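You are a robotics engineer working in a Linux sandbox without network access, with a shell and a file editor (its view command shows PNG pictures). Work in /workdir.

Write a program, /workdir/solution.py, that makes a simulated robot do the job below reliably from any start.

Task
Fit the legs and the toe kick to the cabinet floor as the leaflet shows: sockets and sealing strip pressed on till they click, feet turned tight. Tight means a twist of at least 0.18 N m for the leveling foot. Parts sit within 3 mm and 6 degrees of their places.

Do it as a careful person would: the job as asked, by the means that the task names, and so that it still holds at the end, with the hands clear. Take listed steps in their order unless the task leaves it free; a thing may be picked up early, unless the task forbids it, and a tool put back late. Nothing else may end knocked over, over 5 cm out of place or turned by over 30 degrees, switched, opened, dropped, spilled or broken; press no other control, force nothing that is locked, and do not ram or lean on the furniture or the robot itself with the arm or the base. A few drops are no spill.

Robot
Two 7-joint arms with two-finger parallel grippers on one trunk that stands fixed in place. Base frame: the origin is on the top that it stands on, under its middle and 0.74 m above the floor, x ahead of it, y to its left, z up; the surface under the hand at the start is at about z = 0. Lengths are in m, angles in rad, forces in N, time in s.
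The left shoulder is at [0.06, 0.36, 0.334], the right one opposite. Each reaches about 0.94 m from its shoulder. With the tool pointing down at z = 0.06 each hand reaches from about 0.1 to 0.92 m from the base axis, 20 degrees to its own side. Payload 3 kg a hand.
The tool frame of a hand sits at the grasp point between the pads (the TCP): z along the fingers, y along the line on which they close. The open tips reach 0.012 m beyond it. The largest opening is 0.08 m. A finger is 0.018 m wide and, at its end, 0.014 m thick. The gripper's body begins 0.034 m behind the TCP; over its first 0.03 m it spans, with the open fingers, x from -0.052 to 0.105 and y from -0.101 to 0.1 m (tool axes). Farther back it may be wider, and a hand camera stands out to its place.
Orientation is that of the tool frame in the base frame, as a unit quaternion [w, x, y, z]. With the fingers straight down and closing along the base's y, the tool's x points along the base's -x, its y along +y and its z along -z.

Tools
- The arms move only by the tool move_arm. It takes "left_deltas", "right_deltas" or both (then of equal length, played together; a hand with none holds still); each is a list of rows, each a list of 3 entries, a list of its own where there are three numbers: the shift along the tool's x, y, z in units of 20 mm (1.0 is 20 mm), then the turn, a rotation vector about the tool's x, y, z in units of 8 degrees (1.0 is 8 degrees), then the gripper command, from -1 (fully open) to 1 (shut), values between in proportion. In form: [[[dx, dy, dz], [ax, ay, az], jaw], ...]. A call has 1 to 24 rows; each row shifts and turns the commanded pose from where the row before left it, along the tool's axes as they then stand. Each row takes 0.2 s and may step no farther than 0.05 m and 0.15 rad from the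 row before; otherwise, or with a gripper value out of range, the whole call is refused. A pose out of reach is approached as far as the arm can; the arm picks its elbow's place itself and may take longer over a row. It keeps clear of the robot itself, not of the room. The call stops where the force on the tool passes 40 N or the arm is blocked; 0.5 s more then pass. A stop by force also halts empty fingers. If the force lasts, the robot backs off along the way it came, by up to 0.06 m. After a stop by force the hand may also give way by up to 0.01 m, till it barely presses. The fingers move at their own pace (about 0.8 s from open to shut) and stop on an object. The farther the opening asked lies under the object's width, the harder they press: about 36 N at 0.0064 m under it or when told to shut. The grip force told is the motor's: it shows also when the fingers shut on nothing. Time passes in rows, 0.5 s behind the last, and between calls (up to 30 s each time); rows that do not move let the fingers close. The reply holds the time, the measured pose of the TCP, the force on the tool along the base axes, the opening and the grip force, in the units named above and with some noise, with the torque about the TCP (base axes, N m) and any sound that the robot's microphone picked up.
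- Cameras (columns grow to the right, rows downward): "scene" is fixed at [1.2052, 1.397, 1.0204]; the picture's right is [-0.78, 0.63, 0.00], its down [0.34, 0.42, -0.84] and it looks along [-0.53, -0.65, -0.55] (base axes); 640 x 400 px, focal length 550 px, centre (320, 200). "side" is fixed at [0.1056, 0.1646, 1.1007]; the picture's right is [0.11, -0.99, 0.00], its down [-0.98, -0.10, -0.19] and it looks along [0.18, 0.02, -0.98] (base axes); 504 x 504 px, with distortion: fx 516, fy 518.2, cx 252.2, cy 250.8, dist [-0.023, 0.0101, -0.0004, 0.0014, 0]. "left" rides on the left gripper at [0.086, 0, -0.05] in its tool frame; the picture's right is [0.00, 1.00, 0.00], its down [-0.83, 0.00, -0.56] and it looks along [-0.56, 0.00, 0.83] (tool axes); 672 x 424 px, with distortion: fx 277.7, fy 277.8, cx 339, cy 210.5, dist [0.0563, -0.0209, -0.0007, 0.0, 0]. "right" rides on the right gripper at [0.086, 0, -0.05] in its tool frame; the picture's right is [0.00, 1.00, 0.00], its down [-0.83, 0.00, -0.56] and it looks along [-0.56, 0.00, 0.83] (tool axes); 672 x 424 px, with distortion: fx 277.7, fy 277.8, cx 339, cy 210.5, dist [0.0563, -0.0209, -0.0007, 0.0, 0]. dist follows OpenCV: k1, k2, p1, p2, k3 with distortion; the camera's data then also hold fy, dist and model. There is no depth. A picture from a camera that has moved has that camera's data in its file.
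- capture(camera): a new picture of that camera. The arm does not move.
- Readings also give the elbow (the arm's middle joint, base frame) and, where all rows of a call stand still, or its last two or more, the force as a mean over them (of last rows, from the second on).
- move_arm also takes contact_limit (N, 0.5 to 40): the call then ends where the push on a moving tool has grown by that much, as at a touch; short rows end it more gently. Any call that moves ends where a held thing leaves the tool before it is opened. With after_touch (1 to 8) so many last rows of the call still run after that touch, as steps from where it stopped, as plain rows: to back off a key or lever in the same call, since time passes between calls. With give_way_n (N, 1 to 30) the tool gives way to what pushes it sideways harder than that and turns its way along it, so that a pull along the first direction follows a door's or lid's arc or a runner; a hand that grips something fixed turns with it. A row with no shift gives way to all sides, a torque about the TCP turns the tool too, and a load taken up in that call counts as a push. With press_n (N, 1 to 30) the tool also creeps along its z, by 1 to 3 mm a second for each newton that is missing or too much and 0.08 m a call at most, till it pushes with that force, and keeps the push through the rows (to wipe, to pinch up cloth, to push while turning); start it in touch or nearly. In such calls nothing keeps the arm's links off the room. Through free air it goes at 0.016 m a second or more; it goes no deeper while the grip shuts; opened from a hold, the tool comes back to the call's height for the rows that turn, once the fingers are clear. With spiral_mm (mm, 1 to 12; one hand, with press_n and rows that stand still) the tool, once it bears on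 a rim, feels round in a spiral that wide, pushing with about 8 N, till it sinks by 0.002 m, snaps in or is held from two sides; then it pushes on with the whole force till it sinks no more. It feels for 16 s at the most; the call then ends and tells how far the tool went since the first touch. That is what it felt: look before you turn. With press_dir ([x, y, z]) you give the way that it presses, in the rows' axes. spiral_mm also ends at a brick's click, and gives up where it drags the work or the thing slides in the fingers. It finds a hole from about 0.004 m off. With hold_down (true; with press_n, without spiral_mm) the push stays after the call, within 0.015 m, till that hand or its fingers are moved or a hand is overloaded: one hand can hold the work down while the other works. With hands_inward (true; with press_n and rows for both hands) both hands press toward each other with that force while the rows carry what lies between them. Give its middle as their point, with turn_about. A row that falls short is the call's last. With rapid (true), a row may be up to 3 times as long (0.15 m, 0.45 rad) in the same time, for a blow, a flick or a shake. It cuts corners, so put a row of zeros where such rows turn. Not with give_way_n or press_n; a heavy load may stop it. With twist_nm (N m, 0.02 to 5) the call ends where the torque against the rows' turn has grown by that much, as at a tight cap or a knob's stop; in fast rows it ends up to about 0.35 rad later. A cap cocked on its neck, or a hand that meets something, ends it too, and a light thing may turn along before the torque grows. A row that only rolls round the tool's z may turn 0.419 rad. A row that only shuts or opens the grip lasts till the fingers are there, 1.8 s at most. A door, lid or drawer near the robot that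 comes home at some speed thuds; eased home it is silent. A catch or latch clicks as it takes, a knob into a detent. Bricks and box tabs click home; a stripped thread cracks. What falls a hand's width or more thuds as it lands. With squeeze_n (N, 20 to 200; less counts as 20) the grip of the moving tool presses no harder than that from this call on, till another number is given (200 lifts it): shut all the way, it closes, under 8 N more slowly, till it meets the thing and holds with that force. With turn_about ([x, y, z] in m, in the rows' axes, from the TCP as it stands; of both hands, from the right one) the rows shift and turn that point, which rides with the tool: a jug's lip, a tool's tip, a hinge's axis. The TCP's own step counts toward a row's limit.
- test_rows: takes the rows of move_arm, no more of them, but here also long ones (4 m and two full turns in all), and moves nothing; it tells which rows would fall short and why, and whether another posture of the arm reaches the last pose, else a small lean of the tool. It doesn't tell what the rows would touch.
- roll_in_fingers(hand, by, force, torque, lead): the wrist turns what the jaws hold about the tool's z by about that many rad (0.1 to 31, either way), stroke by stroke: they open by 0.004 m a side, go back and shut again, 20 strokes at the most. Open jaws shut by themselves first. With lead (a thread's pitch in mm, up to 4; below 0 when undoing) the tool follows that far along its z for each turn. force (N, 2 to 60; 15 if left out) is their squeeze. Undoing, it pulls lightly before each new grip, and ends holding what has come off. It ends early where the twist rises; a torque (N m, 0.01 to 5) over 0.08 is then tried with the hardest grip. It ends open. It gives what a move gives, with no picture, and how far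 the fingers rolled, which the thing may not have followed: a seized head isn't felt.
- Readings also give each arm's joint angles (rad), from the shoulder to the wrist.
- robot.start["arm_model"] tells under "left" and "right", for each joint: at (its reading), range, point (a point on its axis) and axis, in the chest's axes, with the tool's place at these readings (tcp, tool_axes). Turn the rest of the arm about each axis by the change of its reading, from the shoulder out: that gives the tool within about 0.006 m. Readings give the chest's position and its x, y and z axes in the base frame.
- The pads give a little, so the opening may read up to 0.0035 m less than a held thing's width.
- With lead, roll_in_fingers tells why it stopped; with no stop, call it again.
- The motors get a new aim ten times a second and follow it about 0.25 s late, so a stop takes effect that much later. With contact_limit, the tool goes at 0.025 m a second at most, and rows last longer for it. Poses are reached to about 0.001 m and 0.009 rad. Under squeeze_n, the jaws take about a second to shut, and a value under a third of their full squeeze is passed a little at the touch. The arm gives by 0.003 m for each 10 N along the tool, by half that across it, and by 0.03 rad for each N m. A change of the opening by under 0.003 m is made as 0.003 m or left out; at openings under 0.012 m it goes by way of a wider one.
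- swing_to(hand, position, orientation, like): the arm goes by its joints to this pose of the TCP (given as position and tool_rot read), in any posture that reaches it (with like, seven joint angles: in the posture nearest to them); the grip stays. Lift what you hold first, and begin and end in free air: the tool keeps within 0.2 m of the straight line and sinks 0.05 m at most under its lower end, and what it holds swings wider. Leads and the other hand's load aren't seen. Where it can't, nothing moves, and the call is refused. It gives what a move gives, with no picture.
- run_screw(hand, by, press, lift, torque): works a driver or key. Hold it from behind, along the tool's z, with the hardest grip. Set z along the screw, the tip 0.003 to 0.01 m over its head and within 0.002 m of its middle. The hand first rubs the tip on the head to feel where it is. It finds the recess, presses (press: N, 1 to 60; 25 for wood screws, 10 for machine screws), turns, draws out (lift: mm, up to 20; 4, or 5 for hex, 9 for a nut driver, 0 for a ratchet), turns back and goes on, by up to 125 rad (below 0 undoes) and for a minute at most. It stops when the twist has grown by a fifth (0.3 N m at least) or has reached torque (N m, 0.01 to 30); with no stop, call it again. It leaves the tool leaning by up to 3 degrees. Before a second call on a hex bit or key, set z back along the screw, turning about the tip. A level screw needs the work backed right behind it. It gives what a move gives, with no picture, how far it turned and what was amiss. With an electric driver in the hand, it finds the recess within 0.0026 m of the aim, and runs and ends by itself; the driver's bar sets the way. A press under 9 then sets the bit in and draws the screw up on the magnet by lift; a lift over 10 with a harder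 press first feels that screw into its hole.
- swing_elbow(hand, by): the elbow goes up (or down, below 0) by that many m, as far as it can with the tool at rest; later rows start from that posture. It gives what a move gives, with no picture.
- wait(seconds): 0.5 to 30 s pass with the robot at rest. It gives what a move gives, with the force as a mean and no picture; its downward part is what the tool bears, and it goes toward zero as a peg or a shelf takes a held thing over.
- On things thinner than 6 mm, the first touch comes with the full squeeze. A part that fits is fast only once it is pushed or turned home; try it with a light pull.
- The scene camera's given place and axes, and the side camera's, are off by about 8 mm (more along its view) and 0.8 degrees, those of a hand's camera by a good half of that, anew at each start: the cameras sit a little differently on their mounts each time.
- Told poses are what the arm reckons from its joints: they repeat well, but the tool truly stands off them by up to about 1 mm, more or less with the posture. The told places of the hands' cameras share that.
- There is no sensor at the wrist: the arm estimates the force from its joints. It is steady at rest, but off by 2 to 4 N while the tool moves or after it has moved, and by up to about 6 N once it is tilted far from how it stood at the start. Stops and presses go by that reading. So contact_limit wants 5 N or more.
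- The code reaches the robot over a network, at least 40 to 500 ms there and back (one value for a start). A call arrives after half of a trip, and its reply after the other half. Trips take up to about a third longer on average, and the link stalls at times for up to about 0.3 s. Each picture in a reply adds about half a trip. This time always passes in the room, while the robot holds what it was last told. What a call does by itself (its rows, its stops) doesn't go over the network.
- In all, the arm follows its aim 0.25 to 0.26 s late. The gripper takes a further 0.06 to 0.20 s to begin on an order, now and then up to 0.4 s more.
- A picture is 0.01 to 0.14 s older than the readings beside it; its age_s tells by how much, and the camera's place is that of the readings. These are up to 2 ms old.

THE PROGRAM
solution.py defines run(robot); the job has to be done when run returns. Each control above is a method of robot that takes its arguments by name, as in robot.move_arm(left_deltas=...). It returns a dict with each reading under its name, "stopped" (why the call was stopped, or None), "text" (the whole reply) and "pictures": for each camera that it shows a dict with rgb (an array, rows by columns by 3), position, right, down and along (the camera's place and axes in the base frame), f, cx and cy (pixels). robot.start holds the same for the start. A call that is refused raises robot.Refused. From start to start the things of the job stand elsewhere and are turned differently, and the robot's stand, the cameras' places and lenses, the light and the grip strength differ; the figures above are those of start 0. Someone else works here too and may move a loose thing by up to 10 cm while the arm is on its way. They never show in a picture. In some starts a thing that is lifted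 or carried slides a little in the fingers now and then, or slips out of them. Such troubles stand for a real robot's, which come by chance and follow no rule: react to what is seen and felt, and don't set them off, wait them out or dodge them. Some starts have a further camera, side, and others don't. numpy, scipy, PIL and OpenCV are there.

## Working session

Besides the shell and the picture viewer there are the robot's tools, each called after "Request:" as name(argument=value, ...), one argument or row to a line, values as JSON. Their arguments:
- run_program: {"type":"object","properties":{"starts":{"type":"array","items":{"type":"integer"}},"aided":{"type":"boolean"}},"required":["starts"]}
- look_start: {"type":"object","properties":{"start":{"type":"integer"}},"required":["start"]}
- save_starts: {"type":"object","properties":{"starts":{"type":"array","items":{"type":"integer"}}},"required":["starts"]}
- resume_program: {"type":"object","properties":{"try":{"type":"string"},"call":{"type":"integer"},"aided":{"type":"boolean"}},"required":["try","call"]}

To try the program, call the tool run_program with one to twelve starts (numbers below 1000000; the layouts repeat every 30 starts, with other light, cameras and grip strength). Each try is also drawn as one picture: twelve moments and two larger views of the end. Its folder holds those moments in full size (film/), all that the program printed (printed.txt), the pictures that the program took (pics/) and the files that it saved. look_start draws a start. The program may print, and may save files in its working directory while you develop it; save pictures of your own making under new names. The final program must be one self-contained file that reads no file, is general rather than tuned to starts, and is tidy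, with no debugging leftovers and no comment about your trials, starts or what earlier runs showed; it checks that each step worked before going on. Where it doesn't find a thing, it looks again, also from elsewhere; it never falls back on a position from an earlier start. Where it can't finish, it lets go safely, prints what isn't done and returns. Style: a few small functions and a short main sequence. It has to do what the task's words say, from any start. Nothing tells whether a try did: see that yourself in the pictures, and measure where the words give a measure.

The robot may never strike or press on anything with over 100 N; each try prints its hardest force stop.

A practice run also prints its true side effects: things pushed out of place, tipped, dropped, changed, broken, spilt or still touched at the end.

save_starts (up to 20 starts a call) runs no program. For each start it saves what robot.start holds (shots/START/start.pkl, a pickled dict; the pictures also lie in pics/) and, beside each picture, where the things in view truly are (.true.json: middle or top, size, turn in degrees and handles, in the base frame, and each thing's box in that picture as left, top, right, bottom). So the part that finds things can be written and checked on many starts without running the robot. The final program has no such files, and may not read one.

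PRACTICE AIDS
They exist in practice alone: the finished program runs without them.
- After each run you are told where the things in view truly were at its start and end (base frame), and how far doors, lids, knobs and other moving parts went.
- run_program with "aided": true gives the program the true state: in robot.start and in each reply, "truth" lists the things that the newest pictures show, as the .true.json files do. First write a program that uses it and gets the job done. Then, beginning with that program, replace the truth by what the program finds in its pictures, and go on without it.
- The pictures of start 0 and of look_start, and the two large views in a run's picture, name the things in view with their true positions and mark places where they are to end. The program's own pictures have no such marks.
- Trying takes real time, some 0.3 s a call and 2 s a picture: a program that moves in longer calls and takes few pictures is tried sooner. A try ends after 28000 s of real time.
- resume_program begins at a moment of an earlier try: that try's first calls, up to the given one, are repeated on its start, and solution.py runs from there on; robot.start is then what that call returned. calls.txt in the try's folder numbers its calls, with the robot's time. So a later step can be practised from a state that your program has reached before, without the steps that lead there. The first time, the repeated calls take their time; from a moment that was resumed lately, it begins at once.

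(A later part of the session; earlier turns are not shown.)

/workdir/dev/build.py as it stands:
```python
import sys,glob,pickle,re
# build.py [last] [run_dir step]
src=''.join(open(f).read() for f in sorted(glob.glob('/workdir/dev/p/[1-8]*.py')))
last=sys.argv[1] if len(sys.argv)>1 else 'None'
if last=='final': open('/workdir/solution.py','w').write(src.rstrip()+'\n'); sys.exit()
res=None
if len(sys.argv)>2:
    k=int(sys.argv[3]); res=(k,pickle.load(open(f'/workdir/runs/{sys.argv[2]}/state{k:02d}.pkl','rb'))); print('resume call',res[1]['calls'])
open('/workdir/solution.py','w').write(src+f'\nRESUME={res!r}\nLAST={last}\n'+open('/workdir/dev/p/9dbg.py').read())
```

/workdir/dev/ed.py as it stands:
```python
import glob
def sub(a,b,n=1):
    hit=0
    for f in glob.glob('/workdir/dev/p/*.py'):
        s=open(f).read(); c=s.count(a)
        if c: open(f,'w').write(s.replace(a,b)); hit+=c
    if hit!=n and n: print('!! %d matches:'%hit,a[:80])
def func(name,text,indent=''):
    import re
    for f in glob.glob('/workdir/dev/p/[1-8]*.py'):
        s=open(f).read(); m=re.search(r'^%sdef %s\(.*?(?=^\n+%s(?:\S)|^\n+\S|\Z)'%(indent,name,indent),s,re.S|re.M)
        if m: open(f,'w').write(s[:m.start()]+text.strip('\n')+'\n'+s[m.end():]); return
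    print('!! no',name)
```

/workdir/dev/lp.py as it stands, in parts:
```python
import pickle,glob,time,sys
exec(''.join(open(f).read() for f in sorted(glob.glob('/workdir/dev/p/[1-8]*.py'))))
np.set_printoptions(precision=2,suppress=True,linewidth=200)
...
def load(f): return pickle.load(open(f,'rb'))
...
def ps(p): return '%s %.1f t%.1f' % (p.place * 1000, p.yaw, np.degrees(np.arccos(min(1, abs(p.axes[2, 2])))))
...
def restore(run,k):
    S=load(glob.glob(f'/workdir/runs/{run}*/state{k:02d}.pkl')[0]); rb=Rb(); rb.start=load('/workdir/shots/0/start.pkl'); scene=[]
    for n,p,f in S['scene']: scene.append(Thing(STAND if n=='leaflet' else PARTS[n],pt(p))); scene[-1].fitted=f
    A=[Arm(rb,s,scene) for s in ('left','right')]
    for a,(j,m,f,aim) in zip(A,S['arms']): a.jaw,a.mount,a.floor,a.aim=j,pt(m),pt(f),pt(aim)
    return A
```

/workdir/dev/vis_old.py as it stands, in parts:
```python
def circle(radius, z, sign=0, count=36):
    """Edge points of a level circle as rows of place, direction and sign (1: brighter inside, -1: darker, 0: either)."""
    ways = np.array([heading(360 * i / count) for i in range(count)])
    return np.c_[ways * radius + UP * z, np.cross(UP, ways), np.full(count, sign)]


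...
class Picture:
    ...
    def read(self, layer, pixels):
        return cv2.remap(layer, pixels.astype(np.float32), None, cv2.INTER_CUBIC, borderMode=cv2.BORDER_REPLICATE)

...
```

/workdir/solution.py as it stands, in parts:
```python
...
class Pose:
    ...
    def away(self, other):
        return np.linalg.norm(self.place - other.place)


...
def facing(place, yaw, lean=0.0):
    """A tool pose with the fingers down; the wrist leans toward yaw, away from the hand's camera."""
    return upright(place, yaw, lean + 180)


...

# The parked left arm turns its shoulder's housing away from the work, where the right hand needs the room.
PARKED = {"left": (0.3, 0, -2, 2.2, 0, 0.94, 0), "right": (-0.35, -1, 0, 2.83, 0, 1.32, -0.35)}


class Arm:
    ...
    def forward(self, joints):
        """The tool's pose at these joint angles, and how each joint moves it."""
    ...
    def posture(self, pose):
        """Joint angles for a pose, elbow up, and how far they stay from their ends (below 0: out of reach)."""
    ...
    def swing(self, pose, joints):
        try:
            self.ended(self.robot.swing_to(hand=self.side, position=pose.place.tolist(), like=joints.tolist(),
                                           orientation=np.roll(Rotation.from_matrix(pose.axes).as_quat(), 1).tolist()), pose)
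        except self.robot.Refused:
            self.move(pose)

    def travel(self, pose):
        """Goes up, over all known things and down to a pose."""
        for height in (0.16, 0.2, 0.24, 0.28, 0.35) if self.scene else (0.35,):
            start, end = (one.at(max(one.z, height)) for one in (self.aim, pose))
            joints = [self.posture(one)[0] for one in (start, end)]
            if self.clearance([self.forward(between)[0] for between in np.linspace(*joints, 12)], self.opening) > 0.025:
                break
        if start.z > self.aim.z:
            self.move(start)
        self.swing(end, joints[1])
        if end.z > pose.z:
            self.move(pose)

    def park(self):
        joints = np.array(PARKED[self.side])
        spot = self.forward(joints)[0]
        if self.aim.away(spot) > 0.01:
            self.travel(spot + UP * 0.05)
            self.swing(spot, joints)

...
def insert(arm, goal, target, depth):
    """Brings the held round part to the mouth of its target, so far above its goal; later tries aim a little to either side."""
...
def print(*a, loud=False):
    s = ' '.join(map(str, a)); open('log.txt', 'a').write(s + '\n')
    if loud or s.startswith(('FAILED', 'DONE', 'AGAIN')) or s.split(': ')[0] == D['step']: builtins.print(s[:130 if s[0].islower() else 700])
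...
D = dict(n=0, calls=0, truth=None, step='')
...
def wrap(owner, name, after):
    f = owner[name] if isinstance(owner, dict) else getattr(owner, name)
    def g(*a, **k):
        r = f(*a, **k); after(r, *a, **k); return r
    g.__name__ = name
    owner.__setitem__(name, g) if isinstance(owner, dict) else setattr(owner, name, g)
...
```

```bash
cd /workdir/runs; head -48 061_start7/log.txt | cut -c1-170 | awk 'NR<14 || NR%2==0 || /#/'
```

```text
   578 [-0.461, -0.003, -1.237, 2.199, -0.01, 0.944, 0.01] [0.836, 0.688, 0.482, 1.566, -0.117, 1.023, 1.297] [ -7.8 884.8 284.3] 97.5 t0.2
   578 [-0.461, -0.003, -1.237, 2.199, -0.01, 0.944, 0.01] [0.836, 0.688, 0.482, 1.566, -0.117, 1.023, 1.297] [263.9 294.7 173.6] -0.0 t12.1
STEP 22 run_down call 578 real 0 cpu 0
   579 [-0.461, -0.003, -1.237, 2.199, -0.009, 0.944, 0.01] [0.836, 0.688, 0.482, 1.566, -0.117, 1.023, 1.297] [263.9 294.7 173.6] -0.0 t12.1
   580 [-0.461, -0.003, -1.237, 2.199, -0.009, 0.944, 0.009] [0.829, 0.649, 0.492, 1.555, -0.103, 1.068, 1.297] [263.5 294.4 200.2] -0.0 t12.1
    REFUSED swing_to it found no way there; nothing moved
   582 [-0.461, -0.003, -1.237, 2.199, -0.009, 0.944, 0.009] [0.747, 0.656, 0.639, 1.613, -0.44, 1.021, 1.524] [263.9 295.  199.8] -0.2 t0.0
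   583 [-0.461, -0.003, -1.237, 2.199, -0.009, 0.944, 0.01] [0.621, 0.794, 0.808, 1.616, -0.649, 1.018, 1.635] [262.9 294.7 162.3] -0.2 t0.1
   584 [-0.461, -0.003, -1.237, 2.199, -0.009, 0.944, 0.01] [0.379, 1.15, 1.267, 1.573, -1.133, 1.292, -2.196] [263.7 294.8 162.3] -129.8 t0.1
   585 [-0.461, -0.003, -1.237, 2.199, -0.01, 0.944, 0.01] [0.386, 1.161, 1.25, 1.573, -1.14, 1.274, -2.183] [262.9 295.2 150.3] -130.2 t0.3
   586 [-0.461, -0.003, -1.237, 2.199, -0.009, 0.944, 0.01] [0.391, 1.168, 1.236, 1.573, -1.147, 1.26, -2.182] [263.7 295.2 142.2] -130.3 t0.1
   587 [-0.461, -0.003, -1.237, 2.199, -0.009, 0.944, 0.01] [0.702, 0.787, 0.695, 1.62, -0.59, 0.958, 1.435] [263.1 295.7 139.7] 9.8 t0.2
   588 [-0.461, -0.003, -1.237, 2.199, -0.009, 0.944, 0.01] [0.696, 0.77, 0.702, 1.621, -0.578, 0.969, 1.426] [262.9 295.2 149. ] 9.9 t0.1
   589 [-0.461, -0.003, -1.237, 2.199, -0.009, 0.944, 0.01] [0.408, 1.101, 1.187, 1.581, -1.075, 1.222, -2.21] [263.1 295.  149.5] -129.8 t0.2
   591 [-0.461, -0.003, -1.237, 2.199, -0.009, 0.944, 0.01] [0.415, 1.11, 1.169, 1.58, -1.082, 1.208, -2.204] [264.3 295.  139.9] -130.1 t0.3
   593 [-0.461, -0.003, -1.237, 2.199, -0.009, 0.944, 0.01] [0.682, 0.78, 0.717, 1.625, -0.597, 0.963, 1.428] [263.9 295.3 146.8] 10.1 t0.4
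   595 [-0.461, -0.003, -1.237, 2.199, -0.009, 0.944, 0.01] [0.414, 1.11, 1.183, 1.574, -1.077, 1.23, -2.204] [262.5 294.4 145.1] -130.2 t0.4
   597 [-0.461, -0.003, -1.236, 2.199, -0.009, 0.944, 0.01] [0.712, 0.787, 0.677, 1.623, -0.585, 0.941, 1.431] [263.8 295.6 135. ] 9.8 t0.3
    #598 move_arm ['stopped in row 1 (left hand): the arm was blocked (arm near the other arm); the commanded pose is now the measured one']
   598 [-0.461, -0.003, -1.236, 2.199, -0.009, 0.944, 0.01] [0.714, 0.787, 0.677, 1.621, -0.583, 0.942, 1.429] [263.7 295.5 135.3] 9.8 t0.1
   599 [-0.461, -0.003, -1.236, 2.199, -0.009, 0.944, 0.01] [0.648, 0.737, 0.775, 1.611, -0.581, 1.035, 1.428] [263.9 295.5 185.4] 9.8 t0.3
   601 [-0.461, -0.003, -1.236, 2.199, -0.009, 0.944, 0.01] [0.644, 0.721, 0.784, 1.6, -0.565, 1.058, 1.419] [264. 296. 199.] 9.8 t0.1
   603 [-0.461, -0.003, -1.236, 2.199, -0.01, 0.944, 0.01] [0.667, 0.7, 0.752, 1.607, -0.538, 1.049, 1.576] [262.6 295.2 200.2] 0.0 t0.3
   605 [-0.461, -0.003, -1.236, 2.199, -0.009, 0.944, 0.01] [0.38, 1.152, 1.267, 1.571, -1.133, 1.292, -2.197] [263.3 295.1 161.6] -129.6 t0.3
   607 [-0.461, -0.003, -1.236, 2.199, -0.009, 0.944, 0.01] [0.393, 1.173, 1.232, 1.571, -1.15, 1.257, -2.185] [263.3 295.6 138.5] -130.1 t0.3
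   609 [-0.461, -0.003, -1.236, 2.199, -0.009, 0.944, 0.01] [0.698, 0.782, 0.7, 1.623, -0.59, 0.96, 1.435] [262.9 295.2 141.7] 9.6 t0.2
   611 [-0.463, -0.003, -1.236, 2.199, -0.009, 0.944, 0.01] [0.412, 1.115, 1.182, 1.58, -1.089, 1.216, -2.206] [263.2 295.2 141.1] -129.7 t0.1
   613 [-0.463, -0.003, -1.236, 2.199, -0.009, 0.944, 0.01] [0.717, 0.792, 0.67, 1.625, -0.581, 0.93, 1.424] [263.3 296.  130.4] 9.9 t0.2
   615 [-0.463, -0.003, -1.236, 2.199, -0.009, 0.944, 0.01] [0.422, 1.094, 1.154, 1.581, -1.059, 1.196, -2.215] [263.4 295.4 140.6] -129.9 t0.2
   617 [-0.463, -0.003, -1.236, 2.199, -0.01, 0.944, 0.01] [0.428, 1.103, 1.14, 1.581, -1.066, 1.18, -2.206] [263.2 295.3 130.7] -130.2 t0.2
    #618 move_arm ['the right forearm leant on something, up to 5 N']
   618 [-0.463, -0.003, -1.236, 2.199, -0.009, 0.944, 0.01] [0.731, 0.789, 0.656, 1.618, -0.567, 0.937, 1.419] [263.5 295.8 130.4] 9.8 t0.3
    #619 move_arm ['the left upper arm leant on something, up to 5 N', 'stopped in row 1 (left hand): the arm was blocked (arm near the other arm); the commanded pose is 
   619 [-0.463, -0.003, -1.236, 2.199, -0.009, 0.944, 0.01] [0.731, 0.789, 0.654, 1.618, -0.564, 0.937, 1.419] [263.2 295.8 130.6] 9.8 t0.3
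```

```bash
cd /workdir; python3 - <<'E'
import cv2,numpy as np,json,glob,pickle
ims=[]
for s in range(20):
    S=pickle.load(open(f'shots/{s}/start.pkl','rb')); p=S['pictures']['scene']; im=np.ascontiguousarray(p['rgb'][:,:,::-1])
    for P,c in (((-0.16,0.84,0.28),(0,0,255)),((0,0.85,0.35),(0,255,0)),((-0.16,0.84,0),(255,0,0))):
        d=np.array(P)-p['position']; z=d@p['along']; cv2.circle(im,(int(p['cx']+p['f']*(d@p['right'])/z),int(p['cy']+p['f']*(d@p['down'])/z)),7,c,-1)
    im=cv2.resize(im,(400,250),interpolation=cv2.INTER_AREA); cv2.putText(im,str(s),(4,20),0,0.7,(0,255,255),2); ims.append(im)
cv2.imwrite('/tmp/m.png',np.vstack([np.hstack(ims[i:i+5]) for i in range(0,20,5)]))
E
```

```text
(no output)
```

View /tmp/m.png

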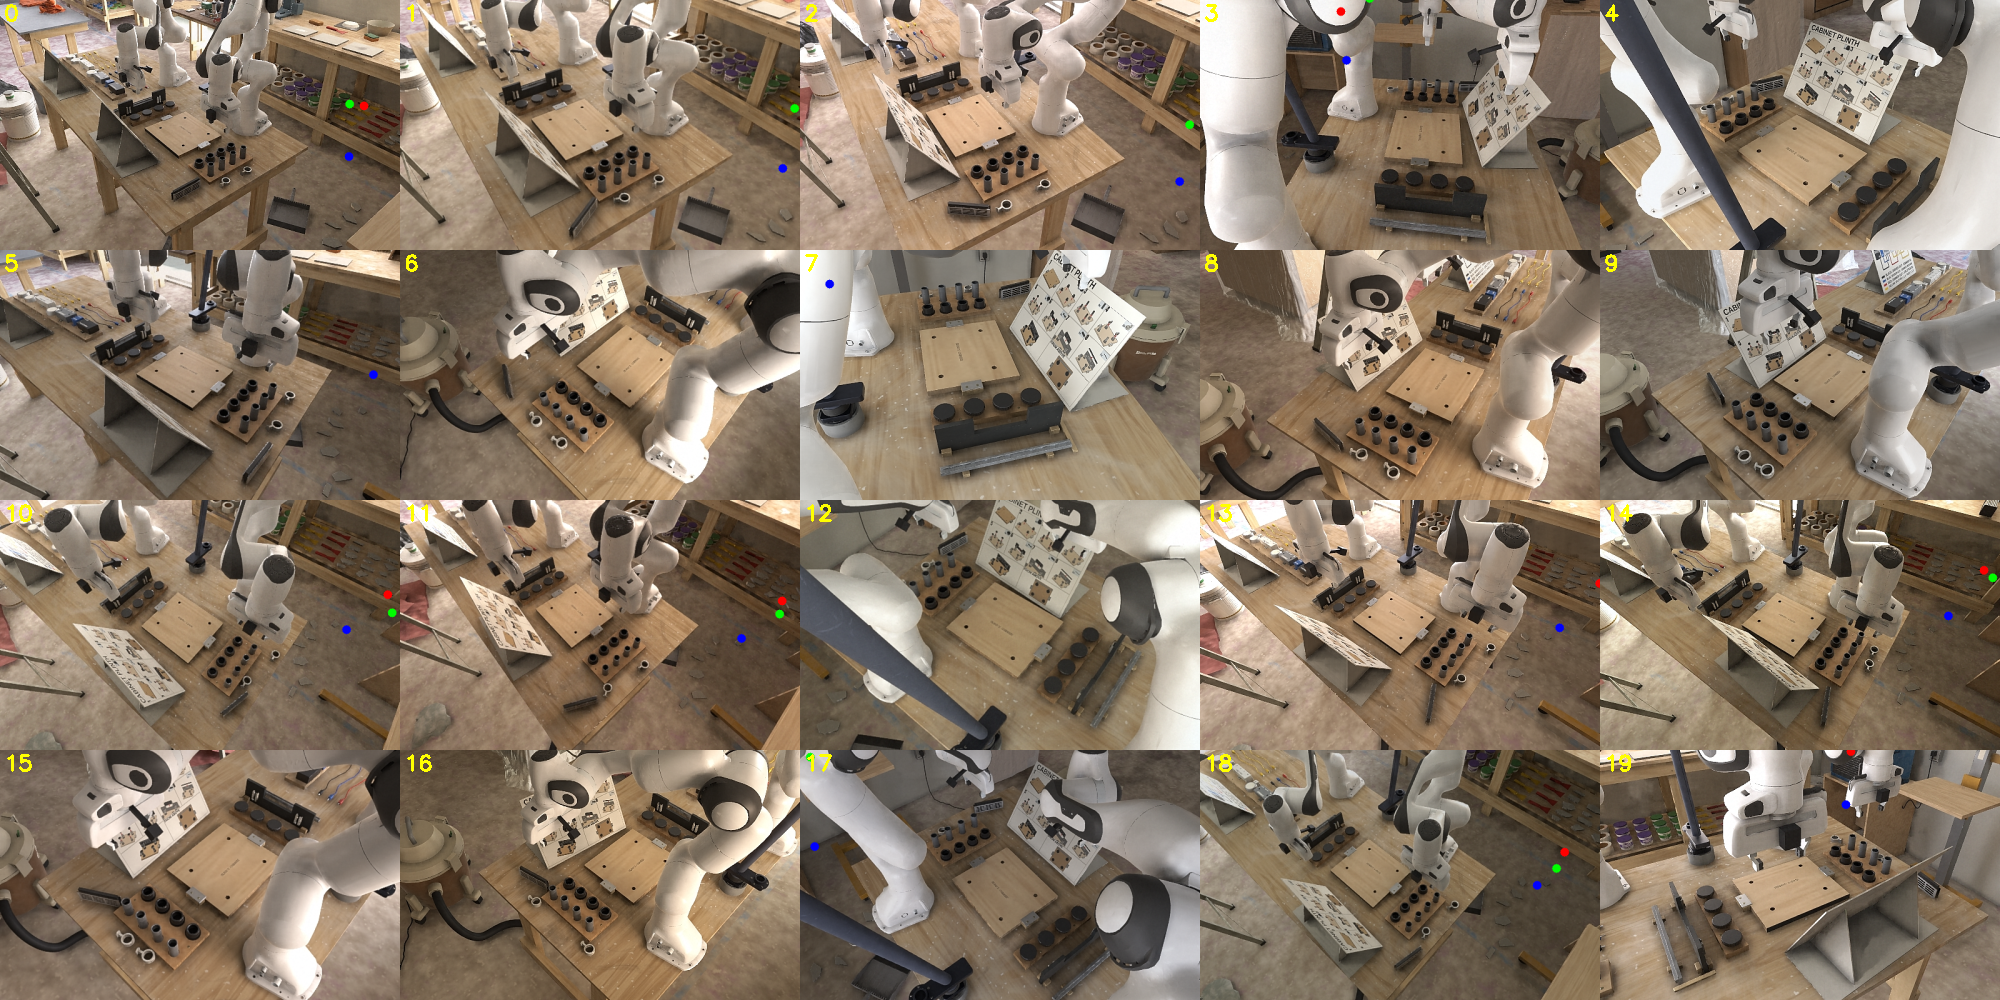

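```bash
cd /workdir/dev; cat > /tmp/e.py <<'E'
import sys; sys.path.insert(0,'/workdir/dev')
from ed import *
sub('''# The parked left arm turns its shoulder's housing away from the work, where the right hand needs the room.
PARKED = {"left": (0.3, 0, -2, 2.2, 0, 0.94, 0), "right": (-0.35, -1, 0, 2.83, 0, 1.32, -0.35)}
''','''# The left arm parks far back, as the right wrist needs the room beside its shoulder.
PARKED = {"left": facing((-0.27, 0.83, 0.26), 125), "right": facing((0.3, -0.45, 0.35), 0)}
''')
func('park','''
    def park(self):
        if self.aim.away(PARKED[self.side]) > 0.01:
            self.travel(PARKED[self.side])
''','    ')
sub('''        self.swing(end, joints[1])
''','''        if abs(joints[1] - joints[0])[0] > 1.8:
            self.swing(self.forward(sum(joints) / 2)[0], sum(joints) / 2)
        self.swing(end, joints[1])
''')
E
python3 /tmp/e.py; python3 build.py 24 057_start7 20; cat >> ../solution.py <<'E'

wrap(Arm, 'note', lambda r, a, rep: print('  J', D['calls'], rep['left_joint angles'], rep['right_joint angles'], ps(a.pose)))
E
cat > /tmp/a.py <<'E'
exec(open('lp.py').read())
L,R=restore('057_start7',22)
print(L.posture(PARKED['left']))
E
python3 /tmp/a.py
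```

```text
resume call 528
(array([-2.18,  0.16, -0.  ,  2.06,  0.  ,  0.92, -0.  ]), np.float64(0.6793570240199758))
```

Request:
resume_program(
  try="057_start7",
  call=528,
  aided=true,
)

```text
start 7: the program ran to its end; ended at 1078 s after 107 calls; force stops 0; side effects: none; picture: runs/062_start7/film.png
truly, at the start (base frame, m): leg tube middle [0.26, 0.54, 0.038], turned 0.0 degrees; leg tube middle [0.325, 0.54, 0.038], turned 0.0 degrees; leg tube middle [0.39, 0.54, 0.038], turned 0.0 degrees; leg tube middle [0.455, 0.54, 0.038], turned 0.0 degrees; toe kick clip middle [0.261, 0.595, 0.012], turned -93.0 degrees; toe kick clip middle [0.448, 0.616, 0.012], turned -109.0 degrees; toe kick middle [0.38, -0.146, 0.046], turned -180.0 degrees; vent grille middle [0.619, 0.537, 0.025], turned 13.0 degrees; leg socket middle [0.26, 0.46, 0.023], turned 0.0 degrees; leveling foot middle [0.255, -0.06, 0.022], turned 0.0 degrees; leg socket middle [0.325, 0.46, 0.023], turned 0.0 degrees; leveling foot middle [0.332, -0.06, 0.022], turned 0.0 degrees; leg socket middle [0.39, 0.46, 0.023], turned 0.0 degrees; leveling foot middle [0.409, -0.06, 0.022], turned 0.0 degrees; leg socket middle [0.455, 0.46, 0.023], turned 0.0 degrees; leveling foot middle [0.486, -0.06, 0.022], turned 0.0 degrees
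truly, at the end (base frame, m): leg tube middle [0.263, 0.295, 0.061], turned 60.0 degrees; leg tube middle [0.423, 0.295, 0.061], turned 74.0 degrees; leg tube middle [0.263, 0.095, 0.061], turned 102.0 degrees; leg tube middle [0.423, 0.095, 0.061], turned 61.0 degrees; toe kick clip middle [0.433, 0.295, 0.057], turned -93.0 degrees; toe kick clip middle [0.433, 0.095, 0.057], turned -90.0 degrees; toe kick middle [0.38, -0.146, 0.046], turned -180.0 degrees; vent grille middle [0.619, 0.537, 0.025], turned 13.0 degrees; leg socket middle [0.263, 0.295, 0.026], turned -68.0 degrees; leveling foot middle [0.263, 0.295, 0.1], turned 30.0 degrees; leg socket middle [0.423, 0.295, 0.026], turned 42.0 degrees; leveling foot middle [0.423, 0.295, 0.1], turned -150.0 degrees; leg socket middle [0.263, 0.095, 0.026], turned -31.0 degrees; leveling foot middle [0.263, 0.095, 0.1], turned 101.0 degrees; leg socket middle [0.423, 0.095, 0.026], turned 52.0 degrees; leveling foot middle [0.423, 0.095, 0.1], turned 53.0 degrees
DONE real 315
```

```bash
cd /workdir/runs; grep -v " p[0-9]\|  J" 062_start7/log.txt | cut -c1-200; sed -n '/STEP 22/,/STEP 23/p' 062_start7/log.txt | cut -c1-150 | awk 'NR%5==0'
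```

```text
STEP 20 tighten call 529 real 0 cpu 0
    grip 27.0 33.9
    grip 52.9 33.8
    twist 31 [0.01, 0.09, -0.8]
STEP 21 set_foot call 556 real 80 cpu 1
   pick [255.1 -60.5  38. ] 90.0 t12.0 w 0.054 ease 1.02 to -0 ease 1.03
    grip 52.9 34.2
    sink 0.0 off [0.1 0.5 0. ] f [-1.9 -2.3  8.7]
STEP 22 run_down call 575 real 132 cpu 5
STEP 23 tighten call 609 real 242 cpu 5
    grip 26.6 34.2
    grip 52.5 34.1
    twist 31 [-0.05, 0.06, -0.7]
DONE real 315
  J 579 [-2.105, 0.157, -0.08, 2.063, 0.012, 0.925, -0.012] [1.257, 0.607, 0.016, 1.646, -0.009, 0.89, 1.281] [263.1 295.1 161.6] -0.3 t0.1
  J 584 [-2.103, 0.157, -0.08, 2.063, 0.012, 0.925, -0.012] [1.237, 0.627, 0.038, 1.653, -0.033, 0.862, 1.112] [263.  294.8 147.9] 10.2 t0.2
  J 589 [-2.103, 0.157, -0.08, 2.063, 0.012, 0.925, -0.012] [1.216, 0.632, 0.061, 1.648, -0.045, 0.867, 1.127] [263.6 294.5 146.1] 9.6 t0.3
  J 594 [-2.103, 0.157, -0.082, 2.063, 0.012, 0.925, -0.012] [1.206, 0.637, 0.073, 1.649, -0.058, 0.857, 1.138] [263.1 296.  143.6] 9.5 t0.1
  J 599 [-2.101, 0.157, -0.082, 2.063, 0.012, 0.925, -0.012] [1.196, 0.639, 0.086, 1.651, -0.065, 0.855, 1.129] [263.3 294.4 141.1] 10.2 t0.2
  J 604 [-2.101, 0.157, -0.082, 2.063, 0.012, 0.925, -0.012] [1.194, 0.644, 0.089, 1.651, -0.075, 0.852, 1.141] [263.5 294.7 138.8] 10.0 t0.2
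  J 609 [-2.101, 0.157, -0.082, 2.063, 0.012, 0.925, -0.012] [1.192, 0.646, 0.093, 1.649, -0.077, 0.85, 1.148] [263.  295.7 138.9] 9.6 t0.1
```

```bash
cd /workdir/dev; python3 build.py None
```

```text
(no output)
```

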